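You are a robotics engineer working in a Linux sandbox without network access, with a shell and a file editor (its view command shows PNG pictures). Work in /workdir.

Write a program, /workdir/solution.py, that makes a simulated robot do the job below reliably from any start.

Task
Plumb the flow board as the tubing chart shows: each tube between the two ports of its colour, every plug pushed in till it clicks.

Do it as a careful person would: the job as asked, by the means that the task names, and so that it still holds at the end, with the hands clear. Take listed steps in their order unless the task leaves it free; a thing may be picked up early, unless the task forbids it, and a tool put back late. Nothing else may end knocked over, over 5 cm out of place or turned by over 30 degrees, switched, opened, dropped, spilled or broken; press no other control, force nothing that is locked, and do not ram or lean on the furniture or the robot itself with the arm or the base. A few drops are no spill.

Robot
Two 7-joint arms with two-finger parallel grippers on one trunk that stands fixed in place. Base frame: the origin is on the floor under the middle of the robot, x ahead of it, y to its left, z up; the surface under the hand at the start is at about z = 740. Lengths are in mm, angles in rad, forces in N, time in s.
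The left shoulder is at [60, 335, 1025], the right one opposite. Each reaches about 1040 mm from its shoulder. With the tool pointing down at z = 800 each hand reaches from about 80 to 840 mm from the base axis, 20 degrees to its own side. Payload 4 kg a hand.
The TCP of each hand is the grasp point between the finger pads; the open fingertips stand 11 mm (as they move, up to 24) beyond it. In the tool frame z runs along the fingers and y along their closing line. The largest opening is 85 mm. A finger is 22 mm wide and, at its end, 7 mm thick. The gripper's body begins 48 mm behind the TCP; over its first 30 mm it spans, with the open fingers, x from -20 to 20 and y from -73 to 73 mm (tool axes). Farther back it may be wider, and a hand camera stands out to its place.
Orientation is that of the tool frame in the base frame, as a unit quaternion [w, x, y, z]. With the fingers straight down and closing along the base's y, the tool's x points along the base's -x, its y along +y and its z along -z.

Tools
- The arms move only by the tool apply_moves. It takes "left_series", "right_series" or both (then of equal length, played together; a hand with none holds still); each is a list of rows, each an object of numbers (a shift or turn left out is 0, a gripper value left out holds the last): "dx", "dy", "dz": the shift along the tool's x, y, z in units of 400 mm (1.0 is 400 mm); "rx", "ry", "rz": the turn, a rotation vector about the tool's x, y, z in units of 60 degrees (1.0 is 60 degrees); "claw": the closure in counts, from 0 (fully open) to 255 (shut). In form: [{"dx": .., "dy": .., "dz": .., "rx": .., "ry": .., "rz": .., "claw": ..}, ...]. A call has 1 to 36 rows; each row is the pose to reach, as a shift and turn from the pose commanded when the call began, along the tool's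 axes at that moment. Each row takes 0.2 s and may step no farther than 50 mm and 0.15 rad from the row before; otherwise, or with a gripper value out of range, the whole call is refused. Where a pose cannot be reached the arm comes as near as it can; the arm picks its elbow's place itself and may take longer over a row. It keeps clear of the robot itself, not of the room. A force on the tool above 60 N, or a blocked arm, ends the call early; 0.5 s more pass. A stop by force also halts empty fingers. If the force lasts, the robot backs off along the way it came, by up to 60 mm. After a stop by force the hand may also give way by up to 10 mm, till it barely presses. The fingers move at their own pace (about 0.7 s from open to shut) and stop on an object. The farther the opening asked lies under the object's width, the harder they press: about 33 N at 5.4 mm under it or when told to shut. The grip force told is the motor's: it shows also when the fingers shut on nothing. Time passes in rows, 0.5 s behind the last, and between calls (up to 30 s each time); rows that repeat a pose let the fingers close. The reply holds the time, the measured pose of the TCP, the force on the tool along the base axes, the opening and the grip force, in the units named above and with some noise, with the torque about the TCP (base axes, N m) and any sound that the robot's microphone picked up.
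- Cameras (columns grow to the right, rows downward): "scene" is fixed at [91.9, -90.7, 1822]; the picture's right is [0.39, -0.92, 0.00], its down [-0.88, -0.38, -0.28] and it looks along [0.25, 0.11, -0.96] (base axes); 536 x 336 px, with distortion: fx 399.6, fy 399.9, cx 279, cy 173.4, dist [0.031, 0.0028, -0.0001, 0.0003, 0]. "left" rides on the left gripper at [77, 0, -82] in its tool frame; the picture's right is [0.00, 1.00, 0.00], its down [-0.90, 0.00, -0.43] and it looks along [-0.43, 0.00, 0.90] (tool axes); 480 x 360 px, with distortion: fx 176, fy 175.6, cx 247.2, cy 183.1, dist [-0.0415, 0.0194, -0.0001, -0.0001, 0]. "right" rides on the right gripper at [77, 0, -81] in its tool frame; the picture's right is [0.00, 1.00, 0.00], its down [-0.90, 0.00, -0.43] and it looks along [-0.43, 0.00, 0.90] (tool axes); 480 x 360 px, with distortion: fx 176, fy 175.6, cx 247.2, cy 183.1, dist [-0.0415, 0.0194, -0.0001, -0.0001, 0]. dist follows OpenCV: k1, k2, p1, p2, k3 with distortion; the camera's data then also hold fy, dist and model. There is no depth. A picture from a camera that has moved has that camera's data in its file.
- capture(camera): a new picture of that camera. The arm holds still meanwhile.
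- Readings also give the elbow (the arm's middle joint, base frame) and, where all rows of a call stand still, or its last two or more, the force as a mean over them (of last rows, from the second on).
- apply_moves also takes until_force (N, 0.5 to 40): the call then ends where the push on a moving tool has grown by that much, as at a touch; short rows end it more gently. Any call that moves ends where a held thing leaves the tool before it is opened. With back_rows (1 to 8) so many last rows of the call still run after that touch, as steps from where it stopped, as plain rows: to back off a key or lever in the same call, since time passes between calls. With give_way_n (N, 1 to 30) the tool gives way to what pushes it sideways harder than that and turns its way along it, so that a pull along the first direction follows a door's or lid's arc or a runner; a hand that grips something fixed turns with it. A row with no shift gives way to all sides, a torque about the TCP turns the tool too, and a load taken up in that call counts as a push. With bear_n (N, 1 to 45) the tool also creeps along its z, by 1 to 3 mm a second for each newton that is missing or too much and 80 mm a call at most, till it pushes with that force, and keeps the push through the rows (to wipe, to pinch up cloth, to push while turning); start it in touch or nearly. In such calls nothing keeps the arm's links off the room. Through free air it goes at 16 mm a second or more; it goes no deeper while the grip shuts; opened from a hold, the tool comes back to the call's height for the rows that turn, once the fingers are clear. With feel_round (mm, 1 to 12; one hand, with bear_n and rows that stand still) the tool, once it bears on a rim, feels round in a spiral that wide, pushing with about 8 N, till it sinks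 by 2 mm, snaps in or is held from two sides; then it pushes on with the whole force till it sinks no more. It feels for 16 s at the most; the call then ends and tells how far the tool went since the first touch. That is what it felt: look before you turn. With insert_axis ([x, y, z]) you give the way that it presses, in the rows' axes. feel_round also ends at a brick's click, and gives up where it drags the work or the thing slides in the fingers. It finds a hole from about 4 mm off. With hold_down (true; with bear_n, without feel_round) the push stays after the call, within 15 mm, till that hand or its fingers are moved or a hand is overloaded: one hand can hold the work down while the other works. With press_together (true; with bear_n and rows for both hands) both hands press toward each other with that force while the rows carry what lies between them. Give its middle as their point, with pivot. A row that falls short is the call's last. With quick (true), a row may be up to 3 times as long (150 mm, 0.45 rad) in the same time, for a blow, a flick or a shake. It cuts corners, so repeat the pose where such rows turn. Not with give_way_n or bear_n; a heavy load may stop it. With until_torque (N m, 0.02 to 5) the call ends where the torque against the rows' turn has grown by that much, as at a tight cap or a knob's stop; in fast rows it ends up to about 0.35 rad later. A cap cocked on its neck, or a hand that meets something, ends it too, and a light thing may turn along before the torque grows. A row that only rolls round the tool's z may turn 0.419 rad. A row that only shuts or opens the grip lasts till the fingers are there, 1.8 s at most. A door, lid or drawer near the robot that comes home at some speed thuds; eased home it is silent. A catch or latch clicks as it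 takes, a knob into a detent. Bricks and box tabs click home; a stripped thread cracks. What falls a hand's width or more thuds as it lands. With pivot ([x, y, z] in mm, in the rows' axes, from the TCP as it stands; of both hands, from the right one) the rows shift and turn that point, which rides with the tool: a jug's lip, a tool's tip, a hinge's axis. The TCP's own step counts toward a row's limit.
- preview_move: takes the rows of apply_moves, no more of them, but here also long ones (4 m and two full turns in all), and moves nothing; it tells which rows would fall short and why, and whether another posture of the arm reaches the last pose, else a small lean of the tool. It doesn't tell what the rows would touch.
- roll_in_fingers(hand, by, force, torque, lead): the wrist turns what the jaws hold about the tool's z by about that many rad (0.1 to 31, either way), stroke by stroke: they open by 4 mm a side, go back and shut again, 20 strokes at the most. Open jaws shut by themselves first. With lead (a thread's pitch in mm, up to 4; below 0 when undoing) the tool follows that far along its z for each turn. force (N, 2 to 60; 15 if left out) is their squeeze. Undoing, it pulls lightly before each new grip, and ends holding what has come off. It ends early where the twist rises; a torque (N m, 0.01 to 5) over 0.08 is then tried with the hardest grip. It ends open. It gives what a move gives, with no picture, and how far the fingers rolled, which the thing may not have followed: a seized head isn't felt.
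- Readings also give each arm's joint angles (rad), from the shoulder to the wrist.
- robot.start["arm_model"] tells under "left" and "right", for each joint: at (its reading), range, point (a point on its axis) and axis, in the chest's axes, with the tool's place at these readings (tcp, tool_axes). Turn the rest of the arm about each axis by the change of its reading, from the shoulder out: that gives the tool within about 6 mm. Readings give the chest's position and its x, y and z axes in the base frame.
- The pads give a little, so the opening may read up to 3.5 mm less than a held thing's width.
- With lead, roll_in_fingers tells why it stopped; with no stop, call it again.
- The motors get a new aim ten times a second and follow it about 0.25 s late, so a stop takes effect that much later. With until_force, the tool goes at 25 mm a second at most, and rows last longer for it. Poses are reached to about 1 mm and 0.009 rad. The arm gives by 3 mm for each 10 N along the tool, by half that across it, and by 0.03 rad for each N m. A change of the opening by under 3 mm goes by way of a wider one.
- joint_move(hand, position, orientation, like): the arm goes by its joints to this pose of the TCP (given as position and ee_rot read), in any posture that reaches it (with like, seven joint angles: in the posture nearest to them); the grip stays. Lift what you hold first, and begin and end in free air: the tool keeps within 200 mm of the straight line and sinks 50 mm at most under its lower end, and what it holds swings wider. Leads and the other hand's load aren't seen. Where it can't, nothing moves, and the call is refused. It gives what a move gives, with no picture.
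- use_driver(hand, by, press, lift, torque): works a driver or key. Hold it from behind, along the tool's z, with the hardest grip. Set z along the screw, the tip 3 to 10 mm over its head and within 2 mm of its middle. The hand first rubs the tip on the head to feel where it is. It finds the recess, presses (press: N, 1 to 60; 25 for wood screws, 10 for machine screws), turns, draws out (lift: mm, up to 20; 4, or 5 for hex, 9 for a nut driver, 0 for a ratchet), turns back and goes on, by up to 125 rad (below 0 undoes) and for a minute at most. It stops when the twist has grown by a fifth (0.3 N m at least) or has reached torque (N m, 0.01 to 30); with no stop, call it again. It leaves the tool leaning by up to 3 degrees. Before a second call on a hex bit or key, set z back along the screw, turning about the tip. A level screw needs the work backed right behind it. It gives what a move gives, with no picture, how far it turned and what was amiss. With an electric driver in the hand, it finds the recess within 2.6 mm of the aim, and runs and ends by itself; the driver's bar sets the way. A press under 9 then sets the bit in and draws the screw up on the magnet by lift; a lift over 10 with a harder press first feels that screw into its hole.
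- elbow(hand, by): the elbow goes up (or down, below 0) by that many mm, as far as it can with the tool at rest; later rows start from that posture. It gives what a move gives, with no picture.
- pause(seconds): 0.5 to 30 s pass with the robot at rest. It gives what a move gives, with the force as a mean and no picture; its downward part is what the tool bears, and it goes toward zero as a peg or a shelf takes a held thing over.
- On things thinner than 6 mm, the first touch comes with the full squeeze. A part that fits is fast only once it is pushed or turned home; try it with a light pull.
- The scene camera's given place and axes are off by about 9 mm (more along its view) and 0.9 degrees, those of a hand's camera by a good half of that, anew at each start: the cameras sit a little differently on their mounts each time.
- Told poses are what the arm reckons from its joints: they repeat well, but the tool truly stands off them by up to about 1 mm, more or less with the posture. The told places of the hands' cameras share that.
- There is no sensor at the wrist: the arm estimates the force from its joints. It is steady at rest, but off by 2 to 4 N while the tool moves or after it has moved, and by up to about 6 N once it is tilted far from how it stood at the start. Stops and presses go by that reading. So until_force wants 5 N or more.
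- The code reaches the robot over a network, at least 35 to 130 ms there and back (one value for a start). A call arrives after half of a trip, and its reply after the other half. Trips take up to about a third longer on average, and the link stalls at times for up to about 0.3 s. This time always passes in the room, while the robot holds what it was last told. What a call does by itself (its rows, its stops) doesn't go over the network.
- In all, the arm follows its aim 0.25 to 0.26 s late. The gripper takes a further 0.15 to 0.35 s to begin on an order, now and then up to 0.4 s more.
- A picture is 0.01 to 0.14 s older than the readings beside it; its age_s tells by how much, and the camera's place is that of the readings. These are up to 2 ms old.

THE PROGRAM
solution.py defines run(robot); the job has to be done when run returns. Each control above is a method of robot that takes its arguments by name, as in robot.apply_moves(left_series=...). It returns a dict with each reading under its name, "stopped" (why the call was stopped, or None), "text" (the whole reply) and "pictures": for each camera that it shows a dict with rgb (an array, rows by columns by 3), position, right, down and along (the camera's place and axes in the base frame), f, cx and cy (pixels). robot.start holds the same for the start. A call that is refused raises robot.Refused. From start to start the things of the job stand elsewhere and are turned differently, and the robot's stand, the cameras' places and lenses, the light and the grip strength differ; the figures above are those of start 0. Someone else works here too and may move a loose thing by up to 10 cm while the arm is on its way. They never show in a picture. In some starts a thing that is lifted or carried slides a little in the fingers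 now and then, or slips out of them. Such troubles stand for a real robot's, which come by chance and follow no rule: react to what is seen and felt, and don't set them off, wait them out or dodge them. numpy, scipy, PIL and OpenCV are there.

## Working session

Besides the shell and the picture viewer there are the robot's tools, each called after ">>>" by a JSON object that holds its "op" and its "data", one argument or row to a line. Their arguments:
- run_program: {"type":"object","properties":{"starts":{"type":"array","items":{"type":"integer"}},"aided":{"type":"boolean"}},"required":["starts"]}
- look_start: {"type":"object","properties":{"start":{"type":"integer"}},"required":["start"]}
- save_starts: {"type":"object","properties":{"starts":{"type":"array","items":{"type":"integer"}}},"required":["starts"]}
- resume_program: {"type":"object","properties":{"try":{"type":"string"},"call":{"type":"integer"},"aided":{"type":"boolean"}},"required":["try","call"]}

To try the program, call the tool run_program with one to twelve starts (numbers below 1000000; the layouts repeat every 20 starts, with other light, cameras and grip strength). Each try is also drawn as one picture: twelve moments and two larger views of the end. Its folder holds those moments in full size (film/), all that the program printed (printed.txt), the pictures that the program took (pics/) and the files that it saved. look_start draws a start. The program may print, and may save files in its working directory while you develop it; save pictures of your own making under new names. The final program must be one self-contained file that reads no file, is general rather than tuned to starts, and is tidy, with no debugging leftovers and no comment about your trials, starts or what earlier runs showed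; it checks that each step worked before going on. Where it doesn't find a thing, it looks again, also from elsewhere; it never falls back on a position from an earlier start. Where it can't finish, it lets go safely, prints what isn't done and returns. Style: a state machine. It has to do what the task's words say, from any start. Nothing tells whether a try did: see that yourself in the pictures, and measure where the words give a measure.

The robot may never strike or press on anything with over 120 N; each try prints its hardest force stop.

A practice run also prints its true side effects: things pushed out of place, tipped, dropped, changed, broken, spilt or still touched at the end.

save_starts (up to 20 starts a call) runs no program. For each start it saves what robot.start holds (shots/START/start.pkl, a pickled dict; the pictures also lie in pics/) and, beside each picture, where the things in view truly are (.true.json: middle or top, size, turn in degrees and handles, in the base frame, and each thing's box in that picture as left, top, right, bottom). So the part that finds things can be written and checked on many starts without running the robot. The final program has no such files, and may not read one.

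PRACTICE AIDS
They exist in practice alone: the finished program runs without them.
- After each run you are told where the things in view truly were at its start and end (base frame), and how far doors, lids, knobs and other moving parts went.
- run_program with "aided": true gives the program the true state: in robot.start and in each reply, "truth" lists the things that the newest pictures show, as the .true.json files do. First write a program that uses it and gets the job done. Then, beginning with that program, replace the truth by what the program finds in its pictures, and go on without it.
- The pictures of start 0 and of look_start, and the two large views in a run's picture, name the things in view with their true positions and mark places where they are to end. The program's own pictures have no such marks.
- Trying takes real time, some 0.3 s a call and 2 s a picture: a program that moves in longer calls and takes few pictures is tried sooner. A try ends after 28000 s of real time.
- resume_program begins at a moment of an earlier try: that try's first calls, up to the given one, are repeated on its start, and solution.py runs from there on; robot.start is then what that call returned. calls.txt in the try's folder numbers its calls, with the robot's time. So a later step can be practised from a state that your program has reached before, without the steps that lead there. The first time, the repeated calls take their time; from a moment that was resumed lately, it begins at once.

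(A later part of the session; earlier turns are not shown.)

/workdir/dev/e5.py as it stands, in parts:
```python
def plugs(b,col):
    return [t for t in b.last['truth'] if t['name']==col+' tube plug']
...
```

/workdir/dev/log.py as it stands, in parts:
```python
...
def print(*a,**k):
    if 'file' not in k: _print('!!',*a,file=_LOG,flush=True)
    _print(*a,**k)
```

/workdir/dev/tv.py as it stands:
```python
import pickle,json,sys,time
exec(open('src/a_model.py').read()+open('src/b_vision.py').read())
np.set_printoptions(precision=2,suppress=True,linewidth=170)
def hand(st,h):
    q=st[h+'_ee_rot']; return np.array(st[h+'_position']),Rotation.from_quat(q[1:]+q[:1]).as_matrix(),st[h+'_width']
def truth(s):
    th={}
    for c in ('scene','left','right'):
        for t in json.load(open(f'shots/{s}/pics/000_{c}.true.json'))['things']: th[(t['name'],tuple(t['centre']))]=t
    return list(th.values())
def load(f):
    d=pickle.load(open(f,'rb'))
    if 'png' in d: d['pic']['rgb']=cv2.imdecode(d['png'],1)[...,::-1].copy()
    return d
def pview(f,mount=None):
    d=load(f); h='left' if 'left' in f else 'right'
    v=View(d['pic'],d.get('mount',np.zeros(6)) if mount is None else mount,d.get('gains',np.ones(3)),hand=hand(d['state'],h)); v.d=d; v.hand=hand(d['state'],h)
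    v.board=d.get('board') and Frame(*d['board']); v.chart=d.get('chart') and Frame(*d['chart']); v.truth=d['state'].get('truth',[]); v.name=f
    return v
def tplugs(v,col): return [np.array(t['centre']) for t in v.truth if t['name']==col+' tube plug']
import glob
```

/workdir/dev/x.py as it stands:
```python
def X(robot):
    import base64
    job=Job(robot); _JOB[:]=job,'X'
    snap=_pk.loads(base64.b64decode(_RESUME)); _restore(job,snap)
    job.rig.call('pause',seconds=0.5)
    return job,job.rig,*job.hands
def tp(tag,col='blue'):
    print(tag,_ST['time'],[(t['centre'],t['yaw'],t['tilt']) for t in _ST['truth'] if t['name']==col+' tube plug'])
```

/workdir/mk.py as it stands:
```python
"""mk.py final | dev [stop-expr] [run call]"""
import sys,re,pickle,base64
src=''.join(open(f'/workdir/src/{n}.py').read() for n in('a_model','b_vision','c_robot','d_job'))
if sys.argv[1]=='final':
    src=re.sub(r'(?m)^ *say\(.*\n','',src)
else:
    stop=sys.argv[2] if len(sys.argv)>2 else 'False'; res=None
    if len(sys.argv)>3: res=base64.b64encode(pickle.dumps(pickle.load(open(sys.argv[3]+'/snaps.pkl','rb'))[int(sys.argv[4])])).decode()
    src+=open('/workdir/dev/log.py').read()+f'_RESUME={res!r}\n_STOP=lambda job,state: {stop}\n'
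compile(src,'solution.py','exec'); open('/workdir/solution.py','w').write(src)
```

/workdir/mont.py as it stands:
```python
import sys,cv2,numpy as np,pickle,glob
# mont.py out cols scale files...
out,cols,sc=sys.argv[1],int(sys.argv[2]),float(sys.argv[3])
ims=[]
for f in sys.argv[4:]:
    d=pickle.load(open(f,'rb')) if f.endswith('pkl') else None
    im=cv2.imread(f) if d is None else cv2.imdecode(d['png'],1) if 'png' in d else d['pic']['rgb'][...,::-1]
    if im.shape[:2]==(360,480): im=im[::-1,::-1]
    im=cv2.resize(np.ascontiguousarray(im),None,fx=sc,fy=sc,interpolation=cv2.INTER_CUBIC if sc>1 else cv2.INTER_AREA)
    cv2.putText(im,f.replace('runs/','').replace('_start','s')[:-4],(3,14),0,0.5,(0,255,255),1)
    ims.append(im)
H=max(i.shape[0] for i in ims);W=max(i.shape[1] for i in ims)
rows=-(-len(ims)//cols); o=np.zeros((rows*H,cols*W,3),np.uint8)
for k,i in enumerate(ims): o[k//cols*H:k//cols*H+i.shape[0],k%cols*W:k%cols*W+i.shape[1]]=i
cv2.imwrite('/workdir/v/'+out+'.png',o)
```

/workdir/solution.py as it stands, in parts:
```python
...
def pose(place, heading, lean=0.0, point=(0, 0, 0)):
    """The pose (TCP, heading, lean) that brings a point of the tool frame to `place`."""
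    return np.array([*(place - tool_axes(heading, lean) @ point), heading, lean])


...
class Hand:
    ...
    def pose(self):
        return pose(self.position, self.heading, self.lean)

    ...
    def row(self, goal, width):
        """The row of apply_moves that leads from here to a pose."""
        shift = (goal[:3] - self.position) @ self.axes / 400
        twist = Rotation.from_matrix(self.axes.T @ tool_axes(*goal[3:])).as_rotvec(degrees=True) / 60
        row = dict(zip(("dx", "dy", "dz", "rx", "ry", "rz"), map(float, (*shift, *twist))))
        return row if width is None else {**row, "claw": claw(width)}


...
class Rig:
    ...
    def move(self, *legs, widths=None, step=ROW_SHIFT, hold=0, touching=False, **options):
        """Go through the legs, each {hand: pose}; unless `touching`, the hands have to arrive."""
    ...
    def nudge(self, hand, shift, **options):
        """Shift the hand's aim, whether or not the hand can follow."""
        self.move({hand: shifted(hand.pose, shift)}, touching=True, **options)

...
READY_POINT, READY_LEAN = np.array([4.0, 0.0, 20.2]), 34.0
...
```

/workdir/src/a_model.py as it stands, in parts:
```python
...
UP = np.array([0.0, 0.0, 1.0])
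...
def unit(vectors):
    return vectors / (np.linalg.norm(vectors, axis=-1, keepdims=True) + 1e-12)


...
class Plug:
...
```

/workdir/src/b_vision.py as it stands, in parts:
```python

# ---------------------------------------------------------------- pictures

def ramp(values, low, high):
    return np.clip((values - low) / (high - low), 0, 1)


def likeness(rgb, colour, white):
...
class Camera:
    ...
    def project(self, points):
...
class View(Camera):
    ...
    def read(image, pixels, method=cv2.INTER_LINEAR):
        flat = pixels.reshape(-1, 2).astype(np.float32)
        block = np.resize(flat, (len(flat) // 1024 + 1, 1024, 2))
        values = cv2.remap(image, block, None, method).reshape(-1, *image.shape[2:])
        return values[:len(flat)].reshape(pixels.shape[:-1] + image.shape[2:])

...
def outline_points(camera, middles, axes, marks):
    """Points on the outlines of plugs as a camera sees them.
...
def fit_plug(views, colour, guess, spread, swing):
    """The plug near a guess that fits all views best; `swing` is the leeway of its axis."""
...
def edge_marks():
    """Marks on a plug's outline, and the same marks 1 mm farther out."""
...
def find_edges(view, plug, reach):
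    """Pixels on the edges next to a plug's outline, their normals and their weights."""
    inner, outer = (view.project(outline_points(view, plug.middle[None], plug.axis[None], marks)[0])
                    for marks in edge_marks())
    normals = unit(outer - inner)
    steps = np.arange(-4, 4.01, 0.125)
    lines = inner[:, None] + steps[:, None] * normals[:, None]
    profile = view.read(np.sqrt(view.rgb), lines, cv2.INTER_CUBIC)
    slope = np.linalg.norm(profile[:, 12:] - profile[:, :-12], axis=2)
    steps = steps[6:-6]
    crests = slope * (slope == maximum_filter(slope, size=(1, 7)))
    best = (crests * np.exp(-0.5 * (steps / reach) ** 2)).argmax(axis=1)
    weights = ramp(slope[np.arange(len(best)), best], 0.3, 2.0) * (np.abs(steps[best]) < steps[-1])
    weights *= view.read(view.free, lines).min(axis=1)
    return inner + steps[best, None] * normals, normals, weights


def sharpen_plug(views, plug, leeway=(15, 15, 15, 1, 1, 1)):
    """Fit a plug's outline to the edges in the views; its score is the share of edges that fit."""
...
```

View /workdir/v/a.png

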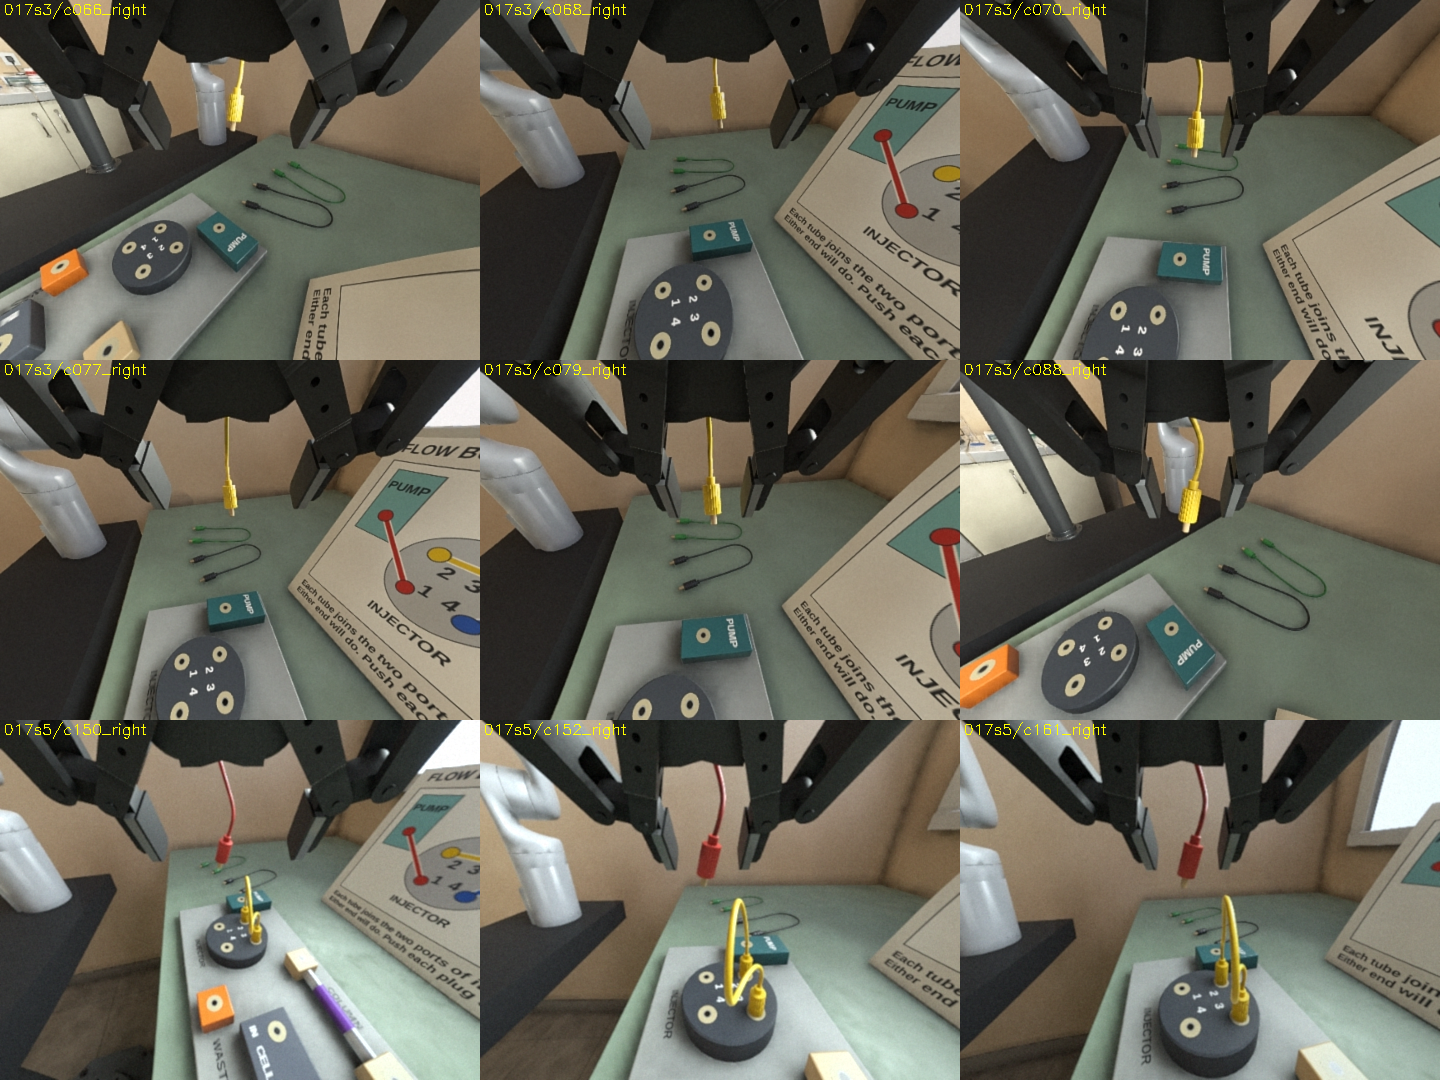

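```bash
cd /workdir && cat > /tmp/a.py <<'E'
exec(open('dev/tv.py').read())
for run,col,ns,h in (('017_start3','yellow',(66,68,70,77,79,86,88),'right'),('017_start5','red',(148,150,152,159,161,168,170),'right'),('017_start0','black',(236,238,240,247,249,256,258),'left')):
    for n in ns:
        v=pview(f'runs/{run}/c{n:03d}_{h}.pkl')
        print(run,n,[(t['centre'],t.get('yaw'),t.get('tilt')) for t in v.truth if t['name']==col+' tube plug'])
E
python /tmp/a.py; tail -12 runs/017_start14/log.txt | cut -c1-260; tail -12 runs/017_start16/log.txt | cut -c1-260
```

```text
017_start3 66 [([392.0, 48.0, 955.0], -125.0, 16), ([411.0, 96.0, 1202.0], 47.0, 59)]
017_start3 68 [([392.0, 48.0, 955.0], -125.0, 16), ([411.0, 96.0, 1202.0], 47.0, 59)]
017_start3 70 [([396.0, 78.0, 949.0], -145.0, 22), ([411.0, 96.0, 1202.0], 47.0, 59)]
017_start3 77 [([391.0, 51.0, 952.0], -127.0, 16), ([411.0, 96.0, 1202.0], 47.0, 59)]
017_start3 79 [([396.0, 72.0, 948.0], -131.0, 22), ([411.0, 96.0, 1202.0], 47.0, 59)]
017_start3 86 [([391.0, 52.0, 952.0], -127.0, 16), ([411.0, 96.0, 1202.0], 47.0, 59)]
017_start3 88 [([388.0, 53.0, 952.0], -132.0, 15), ([411.0, 96.0, 1202.0], 47.0, 59)]
017_start5 148 [([454.0, 52.0, 924.0], -130.0, 18), ([486.0, 94.0, 1203.0], 31.0, 59)]
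017_start5 150 [([454.0, 52.0, 924.0], -130.0, 18), ([486.0, 94.0, 1203.0], 30.0, 59)]
017_start5 152 [([454.0, 52.0, 924.0], -130.0, 18), ([486.0, 94.0, 1203.0], 30.0, 59)]
017_start5 159 [([454.0, 52.0, 924.0], -130.0, 18), ([486.0, 94.0, 1203.0], 30.0, 59)]
017_start5 161 [([454.0, 52.0, 924.0], -130.0, 18), ([486.0, 94.0, 1203.0], 30.0, 59)]
017_start5 168 [([454.0, 52.0, 924.0], -130.0, 18), ([486.0, 94.0, 1203.0], 30.0, 59)]
017_start5 170 [([454.0, 52.0, 924.0], -130.0, 18), ([486.0, 94.0, 1203.0], 30.0, 59)]
017_start0 236 [([418.0, -50.0, 927.0], 33.0, 17), ([411.0, -96.0, 1202.0], -69.0, 59)]
017_start0 238 [([418.0, -50.0, 927.0], 33.0, 17), ([411.0, -96.0, 1202.0], -69.0, 59)]
017_start0 240 [([418.0, -50.0, 927.0], 33.0, 17), ([411.0, -96.0, 1202.0], -69.0, 59)]
017_start0 247 [([418.0, -50.0, 927.0], 33.0, 17), ([411.0, -96.0, 1202.0], -69.0, 59)]
017_start0 249 [([418.0, -50.0, 927.0], 33.0, 17), ([411.0, -96.0, 1202.0], -69.0, 59)]
017_start0 256 [([418.0, -50.0, 927.0], 33.0, 17), ([411.0, -96.0, 1202.0], -69.0, 59)]
017_start0 258 [([418.0, -50.0, 927.0], 33.0, 17), ([411.0, -96.0, 1202.0], -69.0, 59)]
119 t191.2 r278 moves | L [360.8, 228.0, 1070.4] h-0 l-0 F[1, -1, 0] w27.7 g0 q[0.5, 0.0, 0.2, 1.8, -0.0, 1.4, -0.3] | R [360.0, -351.0, 1070.4] h0 l-0 F[0, 0, -1] w27.7 g0 q[-0.5, -0.0, -0.4, 1.8, -0.0, 1.4, 0.1]  
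120 t191.2 r279 capture c120_left
121 t191.2 r279 capture c121_right
   # sighted Plug(middle=array([ 244.81, -271.08,  746.99]), axis=array([-1.  ,  0.08,  0.  ]), score=np.float64(0.6190063059427675)) 0.6590205347635683 14 0.84992886
   # sighted Plug(middle=array([ 235.51, -338.16,  746.99]), axis=array([-1., -0.,  0.]), score=np.float64(0.5254945533546302)) 0.6225622724565361 16 0.71466136
   # sighted Plug(middle=array([ 243.53, -269.81,  746.99]), axis=array([-0.99,  0.11,  0.  ]), score=np.float64(0.7453092652267307)) 0.9553092652267307 14 0.0
   # sighted Plug(middle=array([ 242.65, -337.01,  746.99]), axis=array([ 0.98, -0.2 ,  0.  ]), score=np.float64(0.6445652816183793)) 0.8845652816183793 16 0.0
122 t193.8 r283 moves | R [246.0, -268.9, 895.7] h28 l0 F[0, 0, 1] w60.5 g0 q[-0.3, 0.0, -0.6, 2.4, 0.0, 0.7, 0.2]  
123 t193.8 r284 capture c123_right
   # near [Plug(middle=array([ 244.57, -270.23,  746.99]), axis=array([-0.99,  0.13,  0.  ]), score=np.float64(0.956767606667135)), Plug(middle=array([ 236.16, -335.73,  746.99]), axis=array([-1.  ,  0.09,  0.  ]), score=np.float64(0.9257141431485026))]
124 t195.8 r286 moves | R [246.9, -270.5, 848.1] h6 l0 F[-1, -1, 1] w60.5 g0 q[-0.4, 0.2, -0.9, 2.5, 0.4, 0.5, -0.7]  ['right hand out of reach, approached as far as the arm can: row 4 (row 4: joint 4 at its end (1 is at the shoulder); short by 12.0 mm and 0.1
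!! pick_up (red): the right hand didn't arrive: out of reach
   # near [Plug(middle=array([ 647.39, -532.68,  747.37]), axis=array([ 0.17, -0.98,  0.  ]), score=np.float64(0.858329798157283))]
38 t68.8 r62 moves | R [647.4, -530.5, 821.7] h100 l-0 F[0, 0, -1] w60.4 g0 q[-0.4, 0.9, -0.1, 1.1, 0.1, 1.1, 2.0]  
39 t68.8 r63 capture c039_right
   # near [Plug(middle=array([ 647.58, -532.35,  747.37]), axis=array([ 0.18, -0.98,  0.  ]), score=np.float64(0.9536697023840601))]
   # fit Plug(middle=array([ 647.41, -532.39,  746.25]), axis=array([ 0.17, -0.97,  0.14]), score=np.float64(0.9078984525366738)) Plug(middle=array([ 647.99, -533.5 ,  745.62]), axis=array([ 0.17, -0.99, -0.03]), score=np.float64(0.9891304347826086))
40 t70.4 r64 moves | R [647.7, -531.8, 812.1] h100 l0 F[0, 0, -1] w30.4 g0 q[-0.4, 1.0, -0.1, 1.1, 0.1, 1.1, 2.0]  
41 t72.9 r65 moves | R [647.2, -531.6, 765.8] h100 l-0 F[0, 0, -2] w30.0 g0 q[-0.4, 1.0, -0.1, 1.1, 0.1, 1.0, 2.0] {'until_force': 10} 
42 t74.3 r66 moves | R [647.3, -531.6, 766.0] h100 l-0 F[0, 0, -2] w13.7 g33 q[-0.4, 1.0, -0.1, 1.1, 0.1, 1.0, 2.0]  
43 t78.3 r73 moves | R [640.8, -482.3, 1087.5] h100 l-0 F[0, 0, -2] w13.7 g32 q[-0.3, 0.8, -0.1, 0.6, 0.1, 1.8, 2.0]  
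== CATCH yellow after call 43
44 t80.0 r78 moves | R [639.1, -481.0, 1124.6] h88 l-7 F[0, 1, -2] w13.7 g33 q[-0.3, 0.9, -0.1, 0.2, -0.0, 2.1, 1.8]  ['right hand out of reach, approached as far as the arm can: row 5 (row 5: joint 6 at its end (1 is at the shoulder); short by 21.0 mm and 0.1
!! catch (yellow): the right hand didn't arrive: out of reach
```

```bash
cd /workdir && cat > /tmp/a.py <<'E'
exec(open('dev/tv.py').read())
import re
def say(*a): pass
for run in sorted(glob.glob('runs/017_*')):
    L=open(run+'/log.txt').read().split('\n'); caps=[]
    for i,l in enumerate(L):
        m=re.search(r'capture (c\d+_\w+)',l)
        if m: caps.append(m.group(1))
        if l.startswith('   # now') and not L[i-1].startswith('   # now'):
            vs=[pview(f'{run}/{c}.pkl') for c in caps[-3:]]; col=vs[0].d['colour']
            t0=min(tplugs(vs[1],col),key=lambda p:p[2]); t1=min(tplugs(vs[2],col),key=lambda p:p[2])
            p=sharpen_plug(vs[:2],fit_plug(vs[:2],col,Plug(t0,-UP),2,0.25))
            now=fit_plug(vs[2:],col,p,(7,7,1.5),0.03)
            out=[np.linalg.norm(now.middle-p.middle)]
            for lz in (0.1,1,4,15):
                q=sharpen_plug(vs[2:],now,(15,15,lz,.05,.05,.05)); out.append(np.linalg.norm(q.middle-p.middle))
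            print(run[-7:],caps[-1],col,'err2',p.middle-t0,'true %.1f'%np.linalg.norm(t1-t0),np.array(out))
E
python /tmp/a.py
```

```text
_start0 c052_left yellow err2 [-0.57 -1.54  0.61] true 0.0 [6.86 7.85 6.71 5.75 5.17]
_start0 c069_right yellow err2 [ 1.84 -0.06  0.49] true 27.4 [19.67 21.79 24.6  28.1  28.25]
_start0 c078_right yellow err2 [1.89 0.34 0.86] true 18.2 [10.99 12.82 16.29 16.57 16.38]
_start0 c087_right yellow err2 [ 1.07 -0.07  0.41] true 0.0 [2.86 3.3  2.21 1.53 1.84]
_start0 c140_left red err2 [-1.09 -1.23  1.47] true 3.6 [4.91 5.64 5.25 4.85 4.88]
_start0 c149_left red err2 [-0.45 -0.17  1.12] true 0.0 [4.78 6.11 6.6  6.89 6.76]
_start0 c166_right red err2 [0.98 0.04 0.37] true 7.3 [3.36 3.32 8.2  9.71 9.73]
_start0 c175_right red err2 [ 1.27 -0.32  0.69] true 0.0 [0.   0.89 2.94 3.68 3.41]
_start0 c223_right black err2 [ 0.94 -0.41  0.73] true 0.0 [3.9  3.59 3.86 4.21 4.14]
_start0 c240_left black err2 [-0.85 -0.19  1.33] true 0.0 [5.   8.   7.86 7.89 7.81]
_start0 c249_left black err2 [-0.89 -0.82  0.06] true 0.0 [9.89 8.58 6.99 6.7  6.09]
_start0 c258_left black err2 [-0.91 -0.86  0.62] true 0.0 [7.63 6.24 6.26 6.43 6.35]
start12 c055_left yellow err2 [0.09 1.96 0.98] true 1.0 [2.71 1.73 3.3  3.48 3.52]
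start12 c071_right yellow err2 [-0.82 -0.51 -0.25] true 26.9 [21.87 22.83 27.5  27.86 27.58]
start12 c080_right yellow err2 [-0.91 -0.4   0.08] true 18.9 [15.38 15.88 19.37 19.98 19.95]
start12 c089_right yellow err2 [-0.29 -1.16 -0.12] true 3.2 [2.98 2.55 2.77 3.43 3.3 ]
start14 c052_left yellow err2 [ 1.61 -0.1   0.14] true 0.0 [11.36 11.28  9.01  8.55  8.57]
start14 c069_right yellow err2 [0.1  1.01 0.43] true 29.9 [20.9  21.78 28.19 28.24 28.83]
start14 c078_right yellow err2 [ 0.25  0.6  -0.57] true 20.0 [14.97 16.45 17.13 17.74 18.06]
start14 c087_right yellow err2 [ 0.64  1.06 -0.15] true 0.0 [1.67 3.04 3.08 2.64 3.23]
_start3 c053_left yellow err2 [ 0.4  -0.08  1.28] true 1.4 [3.37 3.61 3.14 2.66 2.52]
_start3 c070_right yellow err2 [-0.69 -0.02 -0.03] true 30.9 [23.45 24.64 29.7  30.05 30.36]
_start3 c079_right yellow err2 [-0.2   0.09  0.5 ] true 22.0 [17.01 18.23 24.43 24.26 24.58]
_start3 c088_right yellow err2 [ 0.43 -0.54 -0.11] true 3.2 [3.11 2.86 3.43 3.61 3.66]
_start5 c053_left yellow err2 [0.59 0.72 0.34] true 0.0 [0.92 1.2  1.07 1.01 1.01]
_start5 c070_right yellow err2 [-0.09 -0.22  0.6 ] true 27.1 [19.5  21.05 27.43 27.28 27.46]
_start5 c079_right yellow err2 [-0.13 -0.76 -0.08] true 20.0 [16.26 17.81 20.39 20.69 20.82]
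_start5 c088_right yellow err2 [ 0.19 -0.61  0.86] true 0.0 [0.   0.22 0.33 0.31 0.45]
_start5 c135_left red err2 [0.62 0.91 0.51] true 0.0 [0.59 0.91 0.75 0.7  0.68]
_start5 c152_right red err2 [-0.6  -0.51  0.59] true 0.0 [0.   3.67 4.09 4.28 4.54]
_start5 c161_right red err2 [-0.65 -0.33  0.58] true 0.0 [1.1  7.36 8.34 8.5  8.83]
_start5 c170_right red err2 [-0.95 -0.35  0.33] true 0.0 [2.29 6.4  7.12 7.12 7.12]
```

```bash
cd /workdir && cat >> dev/tv.py <<'E'
def say(*a): pass
def crop(v,plugs,sc=7,r=42,flip=True):
    c=v.project(plugs[0].middle); M=np.array([[sc,0,(r*0.6-c[0])*sc],[0,sc,(r-c[1])*sc]])
    im=cv2.warpAffine(np.clip(v.rgb*170/v.white,0,255).astype(np.uint8)[...,::-1].copy(),M,(int(1.2*r*sc),2*r*sc),flags=cv2.INTER_CUBIC)
    for p,col in zip(plugs,((0,255,0),(255,0,255),(255,255,0))):
        for q in v.project(outline_points(v,p.middle[None],p.axis[None],edge_marks()[0])[0]): cv2.circle(im,tuple(np.rint(M@[*q,1]).astype(int).tolist()),2,col,-1)
    return im[::-1,::-1] if flip else im
def sheet(name,ims,cols):
    ims=ims+[ims[0]*0]*(-len(ims)%cols)
    cv2.imwrite(f'v/{name}.png',np.vstack([np.hstack(ims[k:k+cols]) for k in range(0,len(ims),cols)]))
E
cat > /tmp/a.py <<'E'
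exec(open('dev/tv.py').read())
ims=[]
for run,h,ns in (('017_start14','left',(48,50,52)),('017_start5','right',(157,159,161)),('017_start0','left',(236,238,240)),('017_start0','left',(145,147,149))):
    vs=[pview(f'runs/{run}/c{n:03d}_{h}.pkl') for n in ns]; col=vs[0].d['colour']
    t0=min(tplugs(vs[1],col),key=lambda p:p[2])
    p=sharpen_plug(vs[:2],fit_plug(vs[:2],col,Plug(t0,-UP),2,0.25))
    now=fit_plug(vs[2:],col,p,(7,7,1.5),0.03); q=sharpen_plug(vs[2:],now,(15,15,4,.05,.05,.05))
    print(t0,p,q); ims.append(crop(vs[2],[p,q]))
sheet('a',ims,4)
E
python /tmp/a.py
```

```text
[389. -41. 939.] Plug(middle=array([390.61, -41.1 , 939.14]), axis=array([-0.02, -0.05, -1.  ]), score=np.float64(0.8695652173913043)) Plug(middle=array([386.9 , -48.09, 935.92]), axis=array([-0.02, -0.06, -1.  ]), score=np.float64(0.7608695652173914))
[454.  52. 924.] Plug(middle=array([453.35,  51.67, 924.58]), axis=array([-0.22,  0.23, -0.95]), score=np.float64(0.7065217391304348)) Plug(middle=array([454.22,  60.09, 923.81]), axis=array([-0.22,  0.26, -0.94]), score=np.float64(0.8913043478260869))
[418. -50. 927.] Plug(middle=array([417.15, -50.19, 928.33]), axis=array([-0.22, -0.19, -0.96]), score=np.float64(0.6630434782608695)) Plug(middle=array([417.12, -57.81, 926.27]), axis=array([-0.24, -0.1 , -0.97]), score=np.float64(0.8695652173913043))
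[395. -54. 908.] Plug(middle=array([394.55, -54.17, 909.12]), axis=array([ 0.03, -0.08, -1.  ]), score=np.float64(0.8043478260869565)) Plug(middle=array([395.69, -60.72, 907.3 ]), axis=array([-0.01, -0.05, -1.  ]), score=np.float64(0.9347826086956522))
```

View /workdir/v/a.png

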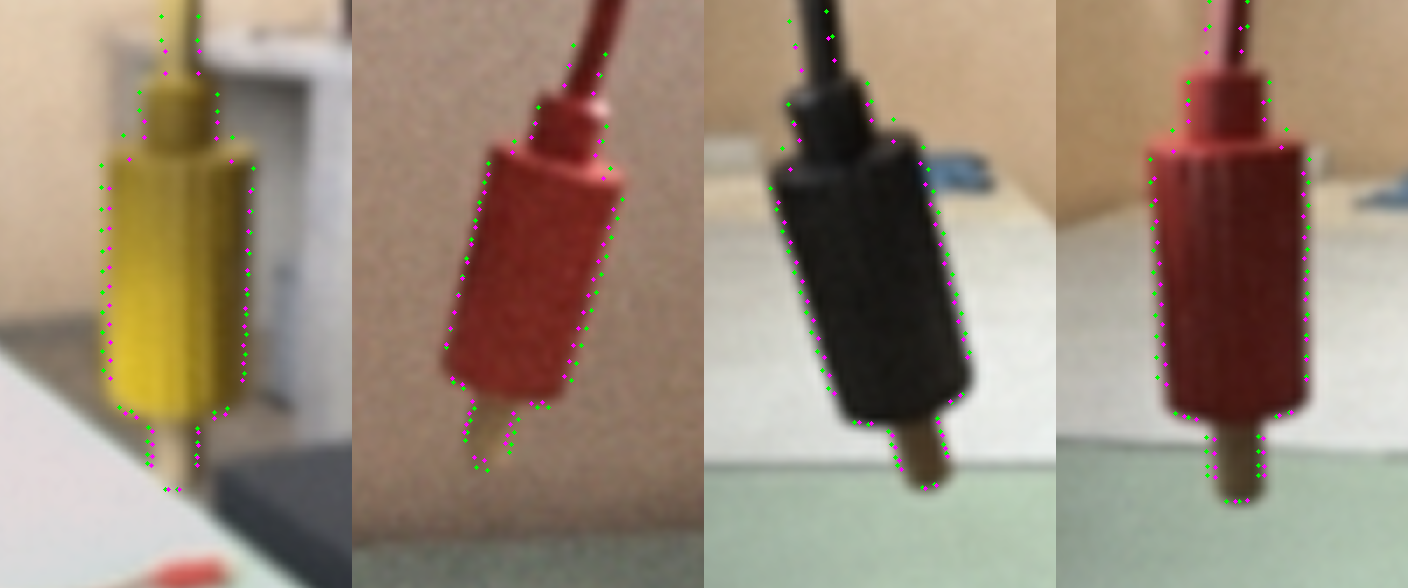

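```bash
cd /workdir && cat > /tmp/a.py <<'E'
exec(open('dev/tv.py').read())
import re
def find_edges(view, plug, reach):
    inner, outer = (view.project(outline_points(view, plug.middle[None], plug.axis[None], marks)[0])
                    for marks in edge_marks())
    normals = unit(outer - inner)
    steps = np.arange(-4, 4.01, 0.125)
    lines = inner[:, None] + steps[:, None] * normals[:, None]
    profile = view.read(view.rgb**G, lines, cv2.INTER_CUBIC)
    profile = profile/ (np.abs(profile.mean(axis=(1,2),keepdims=True))+1)**(1-0.5/G)*0.5/G
    slope = np.linalg.norm(profile[:, 12:] - profile[:, :-12], axis=2)
    steps = steps[6:-6]
    crests = slope * (slope == maximum_filter(slope, size=(1, 7)))
    best = (crests * np.exp(-0.5 * (steps / reach) ** 2)).argmax(axis=1)
    weights = ramp(slope[np.arange(len(best)), best], 0.3, 2.0) * (np.abs(steps[best]) < steps[-1])
    weights *= view.read(view.free, lines).min(axis=1)
    return inner + steps[best, None] * normals, normals, weights
R={g:[] for g in (0.5,1,1.6,2.2)}
for run in sorted(glob.glob('runs/017_*')):
    L=open(run+'/log.txt').read().split('\n'); caps=[]
    for i,l in enumerate(L):
        m=re.search(r'capture (c\d+_\w+)',l)
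        if m: caps.append(m.group(1))
        if l.startswith('   # now') and not L[i-1].startswith('   # now'):
            vs=[pview(f'{run}/{c}.pkl') for c in caps[-3:]]; col=vs[0].d['colour']
            t0=min(tplugs(vs[1],col),key=lambda p:p[2]); t1=min(tplugs(vs[2],col),key=lambda p:p[2])
            if np.linalg.norm(t1-t0)>0.5: continue
            p0=fit_plug(vs[:2],col,Plug(t0,-UP),2,0.25); o=[]
            for G in R:
                p=sharpen_plug(vs[:2],p0); p3=sharpen_plug(vs,p)
                q=sharpen_plug(vs[2:],p,(15,15,15,.05,.05,.05)); d=(q.middle-p.middle)@unit(p.middle-vs[2].position)
                R[G].append([d,p.score,p3.score,*(p.middle-t0),np.linalg.norm(p3.tip-p.tip)]); o+=[d]
            print(run[-7:],caps[-1],col,np.array(o))
for g,r in R.items(): print(g,np.mean(r,0),np.std(r,0))
E
python /tmp/a.py
```

```text
_start0 c052_left yellow [ 3.15  0.71 -0.62 -1.47]
_start0 c087_right yellow [2.   1.25 0.63 0.03]
_start0 c149_left red [ 6.59  3.79  1.02 -1.42]
_start0 c175_right red [ 3.39  3.41 -0.52 -0.6 ]
_start0 c223_right black [ 1.33  0.59 -0.54 -2.23]
_start0 c240_left black [ 7.14  3.08  1.17 -0.71]
_start0 c249_left black [ 6.58  3.84  1.03 -1.05]
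_start0 c258_left black [ 7.04  2.29 -0.9  -1.02]
start14 c052_left yellow [ 7.28  2.72 -1.3  -1.55]
start14 c087_right yellow [ 3.03  1.42  1.37 12.7 ]
_start5 c053_left yellow [-0.01 -0.61 -0.98 -1.2 ]
_start5 c088_right yellow [ 0.44  0.5  -0.33 -0.94]
_start5 c135_left red [ 0.16 -0.56 -1.13 -2.25]
_start5 c152_right red [4.5  2.62 2.09 0.85]
_start5 c161_right red [9.68 5.42 1.61 0.36]
_start5 c170_right red [ 7.29  2.88 -0.42 -3.14]
0.5 [ 4.35  0.83  0.83  0.07 -0.22  0.55  0.73] [2.97 0.09 0.08 0.86 0.64 0.36 0.59]
1 [ 2.08  0.89  0.88 -0.03 -0.17  0.54  0.43] [1.64 0.04 0.04 0.84 0.6  0.25 0.26]
1.6 [ 0.14  0.9   0.89 -0.12 -0.2   0.55  0.3 ] [1.07 0.03 0.05 0.84 0.67 0.23 0.17]
2.2 [-0.23  0.88  0.87 -0.12 -0.03  0.49  0.34] [3.47 0.06 0.07 0.88 1.09 0.36 0.19]
```

```bash
cd /workdir && python - <<'E'
import re
s=open('src/b_vision.py').read()
s=s.replace("""    profile = view.read(np.sqrt(view.rgb), lines, cv2.INTER_CUBIC)
    slope = np.linalg.norm(profile[:, 12:] - profile[:, :-12], axis=2)
""","""    light = np.abs(view.read(view.rgb ** GAMMA, lines, cv2.INTER_CUBIC))
    grain = 3.2 * (light.mean(axis=(1, 2))[:, None] + 1) ** 0.7
    slope = np.linalg.norm(light[:, 12:] - light[:, :-12], axis=2) / grain
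""").replace("""# ---------------------------------------------------------------- pictures

""","""# ---------------------------------------------------------------- pictures

GAMMA = 1.6


""")
open('src/b_vision.py','w').write(s)
E
cat > /tmp/a.py <<'E'
exec(open('dev/tv.py').read())
import re
ims=[]
for run in sorted(glob.glob('runs/017_*')):
    for f in sorted(glob.glob(run+'/c*.pkl')):
        v=pview(f)
        if not v.d.get('plug'): continue
        col=v.d['colour']; P,A,w=v.hand; p=Plug(P+A@v.d['plug'][0],A@v.d['plug'][1])
        t=min([t for t in v.truth if t['name']==col+' tube plug'],key=lambda t:np.linalg.norm(t['centre']-P))
        print(f[9:],v.d['step'],col,w,'model',*v.d['plug'],'true',(t['centre']-P)@A,t['tilt'],'%.0f'%np.degrees(np.arccos(-p.axis[2])))
        if 'start0' in f or '14' in f: ims.append(crop(v,[p],4))
sheet('a',ims,7)
E
python /tmp/a.py
```

```text
start0/c055_left.pkl CATCH yellow 13.5 model [ 3.64  0.   21.02] [0.56 0.   0.83] true [ 5.59  0.35 19.47] 3 7
start0/c090_right.pkl CATCH yellow 13.5 model [ 3.64  0.   20.57] [0.66 0.   0.75] true [ 3.19  0.18 22.69] 4 5
start0/c093_left.pkl PLUG_IN yellow 13.5 model [ 3.64  0.   21.02] [0.56 0.   0.83] true [ 6.05  0.43 19.45] 4 0
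start0/c100_left.pkl PLUG_IN yellow 13.5 model [ 3.64  0.   21.02] [0.56 0.   0.83] true [ 5.97 -0.25 19.37] 4 0
start0/c109_right.pkl PLUG_IN yellow 13.5 model [ 3.64  0.   20.57] [0.66 0.   0.75] true [ 3.9   0.15 22.49] 1 0
start0/c152_left.pkl CATCH red 14.0 model [ 4.22 -0.   20.5 ] [ 0.66 -0.    0.75] true [ 5.14  0.36 20.95] 5 6
start0/c178_right.pkl CATCH red 13.5 model [ 4.26  0.   20.25] [0.66 0.   0.75] true [ 4.46 -0.15 21.04] 4 4
start0/c181_left.pkl PLUG_IN red 14.0 model [ 4.22 -0.   20.5 ] [ 0.66 -0.    0.75] true [ 5.56 -0.32 20.57] 1 0
start0/c192_right.pkl PLUG_IN red 13.5 model [ 4.26  0.   20.25] [0.66 0.   0.75] true [ 4.65  0.52 20.65] 0 0
start0/c226_right.pkl CATCH black 14.0 model [ 4.02 -0.   19.57] [0.56 0.   0.83] true [ 3.83  0.33 20.63] 4 3
start12/c058_left.pkl CATCH yellow 14.1 model [ 3.93  0.   20.29] [ 0.56 -0.    0.83] true [ 3.77 -0.58 21.41] 0 0
start14/c055_left.pkl CATCH yellow 13.7 model [ 3.83  0.   19.92] [ 0.56 -0.    0.83] true [ 6.17  0.33 15.15] 2 7
start14/c090_right.pkl CATCH yellow 13.7 model [ 3.8   0.   20.73] [0.66 0.   0.76] true [ 3.91 -0.15 20.56] 7 6
start14/c093_left.pkl PLUG_IN yellow 13.7 model [ 3.83  0.   19.92] [ 0.56 -0.    0.83] true [ 6.61 -0.35 15.46] 5 0
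start14/c100_left.pkl PLUG_IN yellow 13.7 model [ 3.83  0.   19.92] [ 0.56 -0.    0.83] true [ 6.57  0.26 15.  ] 4 0
start14/c109_right.pkl PLUG_IN yellow 13.7 model [ 3.8   0.   20.73] [0.66 0.   0.76] true [ 4.4  -0.01 20.29] 1 0
start3/c056_left.pkl CATCH yellow 14.0 model [ 4.24 -0.   20.69] [ 0.56 -0.    0.83] true [ 4.69 -0.63 22.09] 2 1
start5/c056_left.pkl CATCH yellow 14.1 model [ 4.09  0.   20.65] [0.56 0.   0.83] true [ 3.87  0.59 20.44] 4 3
start5/c091_right.pkl CATCH yellow 14.1 model [ 4.19 -0.   20.56] [0.66 0.   0.75] true [ 4.18  0.38 22.91] 6 7
start5/c094_left.pkl PLUG_IN yellow 14.1 model [ 4.09  0.   20.65] [0.56 0.   0.83] true [ 5.04  0.82 20.57] 0 0
start5/c106_right.pkl PLUG_IN yellow 14.1 model [ 4.19 -0.   20.56] [0.66 0.   0.75] true [ 3.97 -0.36 22.49] 2 0
start5/c138_left.pkl CATCH red 14.1 model [ 3.93 -0.   20.13] [0.56 0.   0.83] true [ 3.09  0.94 20.52] 5 5
```

View /workdir/v/a.png

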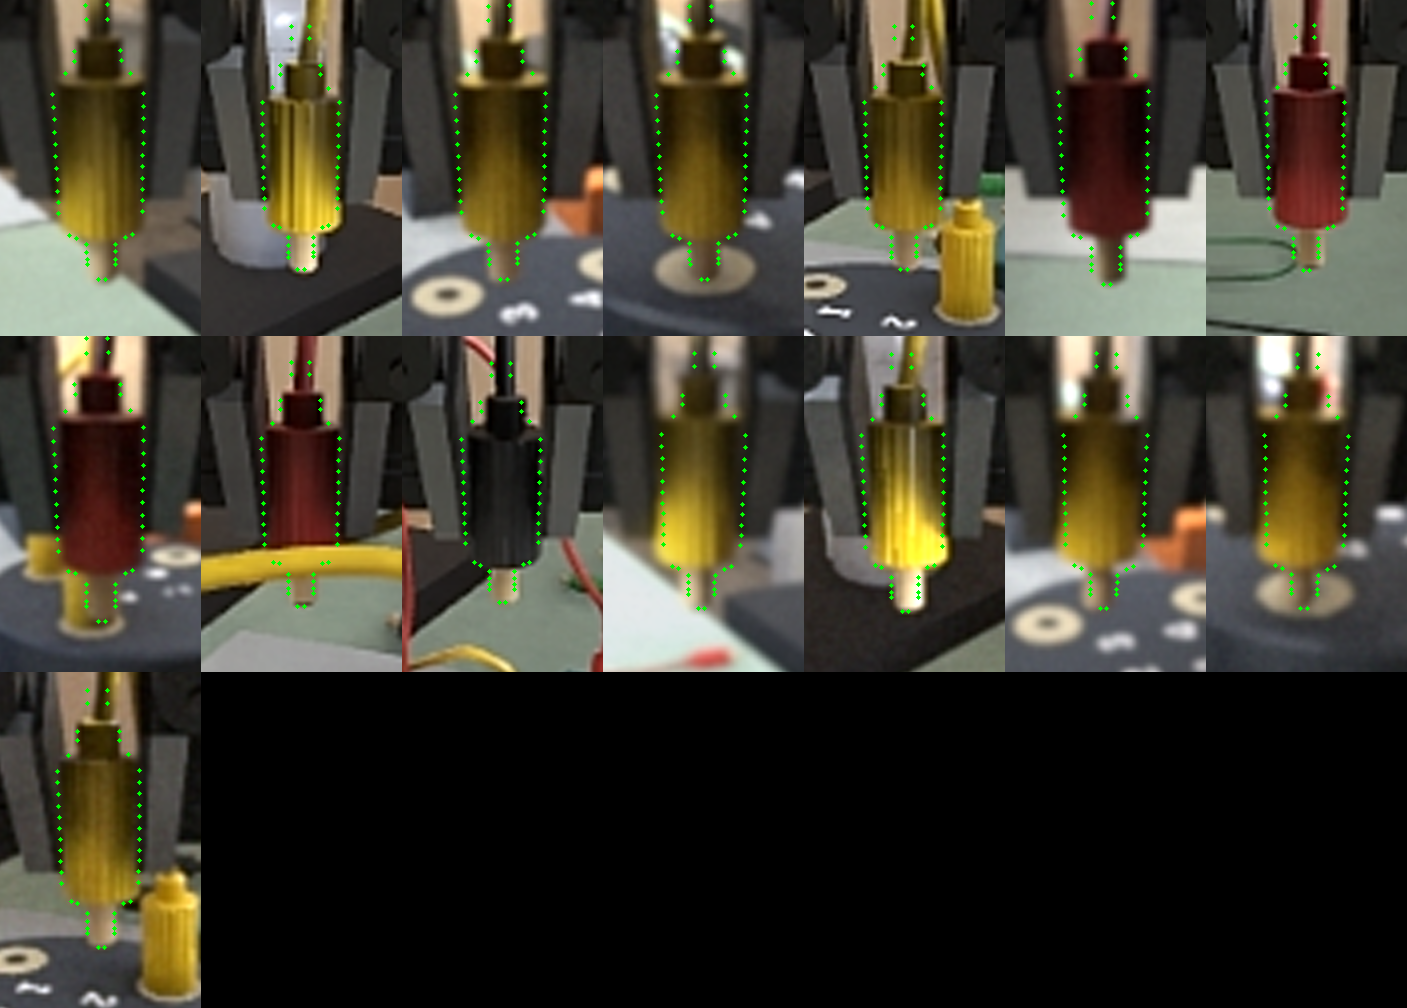

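```bash
cd /workdir && python mont.py a 4 0.8 runs/017_start{0,3,5,12,14,16}/c03[45]*.pkl; cat > /tmp/a.py <<'E'
exec(open('dev/tv.py').read())
for s in range(20):
    T=truth(s); b=[t for t in T if 'board' in t['name']][0]
    o=[]
    for col in ('red','yellow','blue','green','black'):
        o.append(col[:3]+' '+' '.join('(%d,%d|%d)'%(t['centre'][0],t['centre'][1],np.hypot(t['centre'][0]-60,abs(t['centre'][1])-335)) for t in T if t['name']==col+' tube plug'))
    print(s,b['centre'][:2],*o)
E
python /tmp/a.py
```

```text
0 [330.0, 41.0] red (359,-200|328) (364,-244|317) yel (484,-60|505) (546,-369|487) blu (345,-321|285) (369,-378|311) gre (282,458|253) (274,392|221) bla (318,332|258) (294,271|242)Traceback (most recent call last):
  File "/tmp/a.py", line 3, in <module>
    T=truth(s); b=[t for t in T if 'board' in t['name']][0]
                  ~~~~~~~~~~~~~~~~~~~~~~~~~~~~~~~~~~~~~~^^^
IndexError: list index out of range
```

View /workdir/v/a.png

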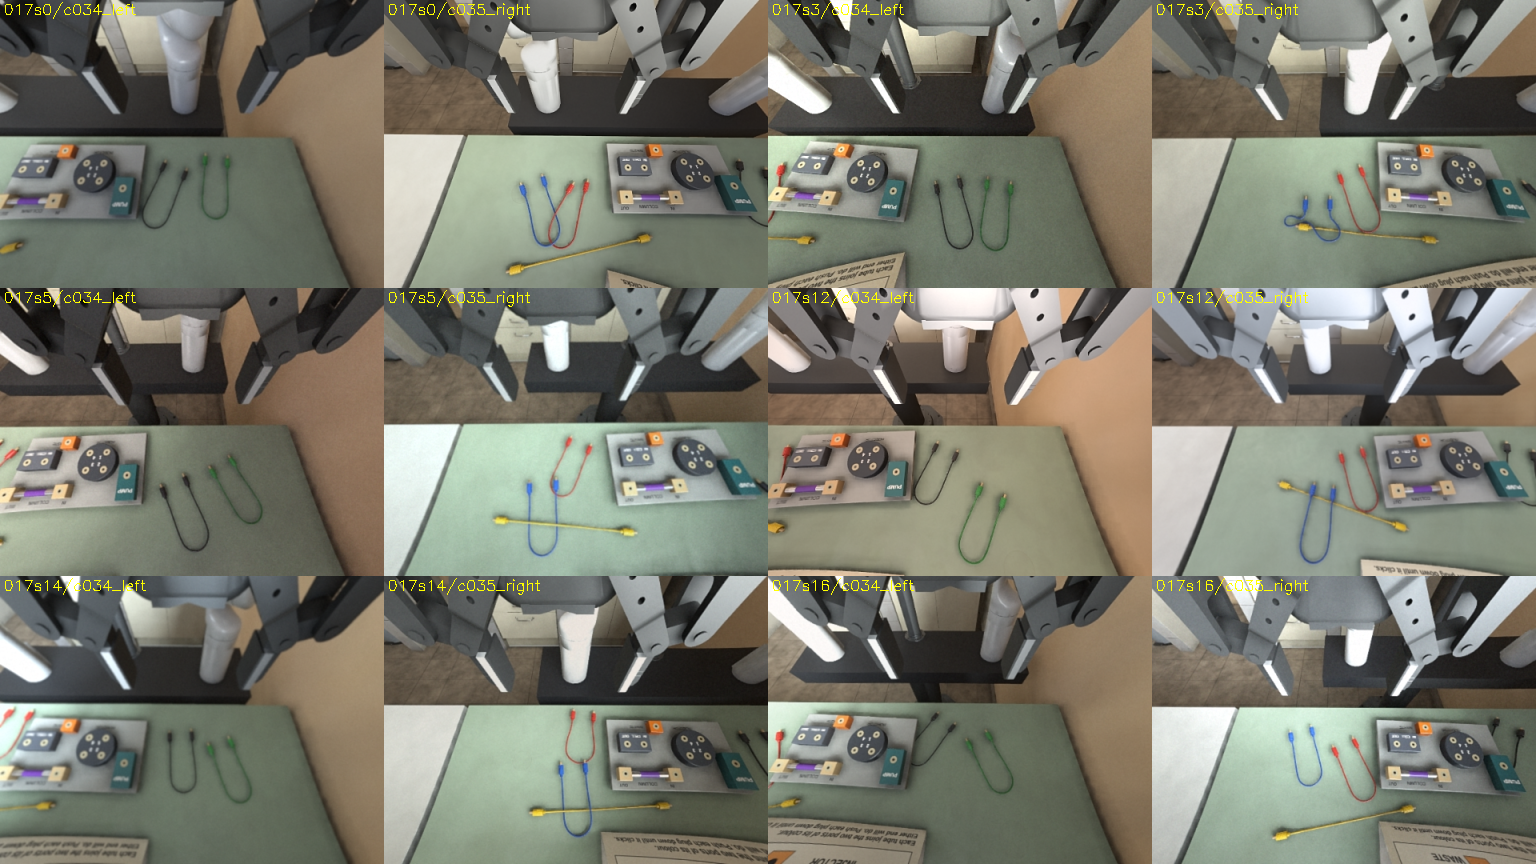

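```bash
cd /workdir && grep -E "# (chart|calib)" runs/017_start0/log.txt | cut -c1-120; cat > dev/x1.py <<'E'
def run(robot):
    job,rig,L,R=X(robot)
    rig.move({L:pose(np.array([530,200,900.]),105,40)},widths={L:14})
    for lean in (40,48,56,66,78):
        rig.move({L:pose(np.array([530,200,850. if lean<70 else 880]),105,lean,READY_POINT)},hold=2)
        rig.move({L:pose(np.array([530,200,740.]),105,lean,READY_POINT)},touching=True,until_force=7,step=8)
        print(lean,L.lean,(L.position+L.axes@READY_POINT)[2]-L.board.origin[2],L.force,_ST['left_torque'])
        rig.nudge(L,40*UP)
    print(robot.preview_move(left_series=[L.row(pose(np.array([230,330,770.]),0,0),None)]))
    print(robot.preview_move(left_series=[L.row(pose(np.array([230,330,770.]),0,20),None)]))
E
python mk.py dev False runs/017_start0 32 && cat dev/x.py dev/x1.py >> solution.py
```

```text
   # calibrated [329.6   40.74 740.89] -90.22465013125097 [-2.56  1.29  8.82] [-0.09  0.14  0.17] 0.02885255503078099 [1
   # calibrated [331.41  40.66 740.42] -90.29903784968786 [-3.1  -1.61 -7.78] [ 0.25  0.28 -0.34] 0.021925311570754502 [
   # chart [583.5   46.6  741.82] -101.5777376814608 0.7936449600694514 {'red': ['pump', 'injector 1'], 'yellow': ['inje
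```

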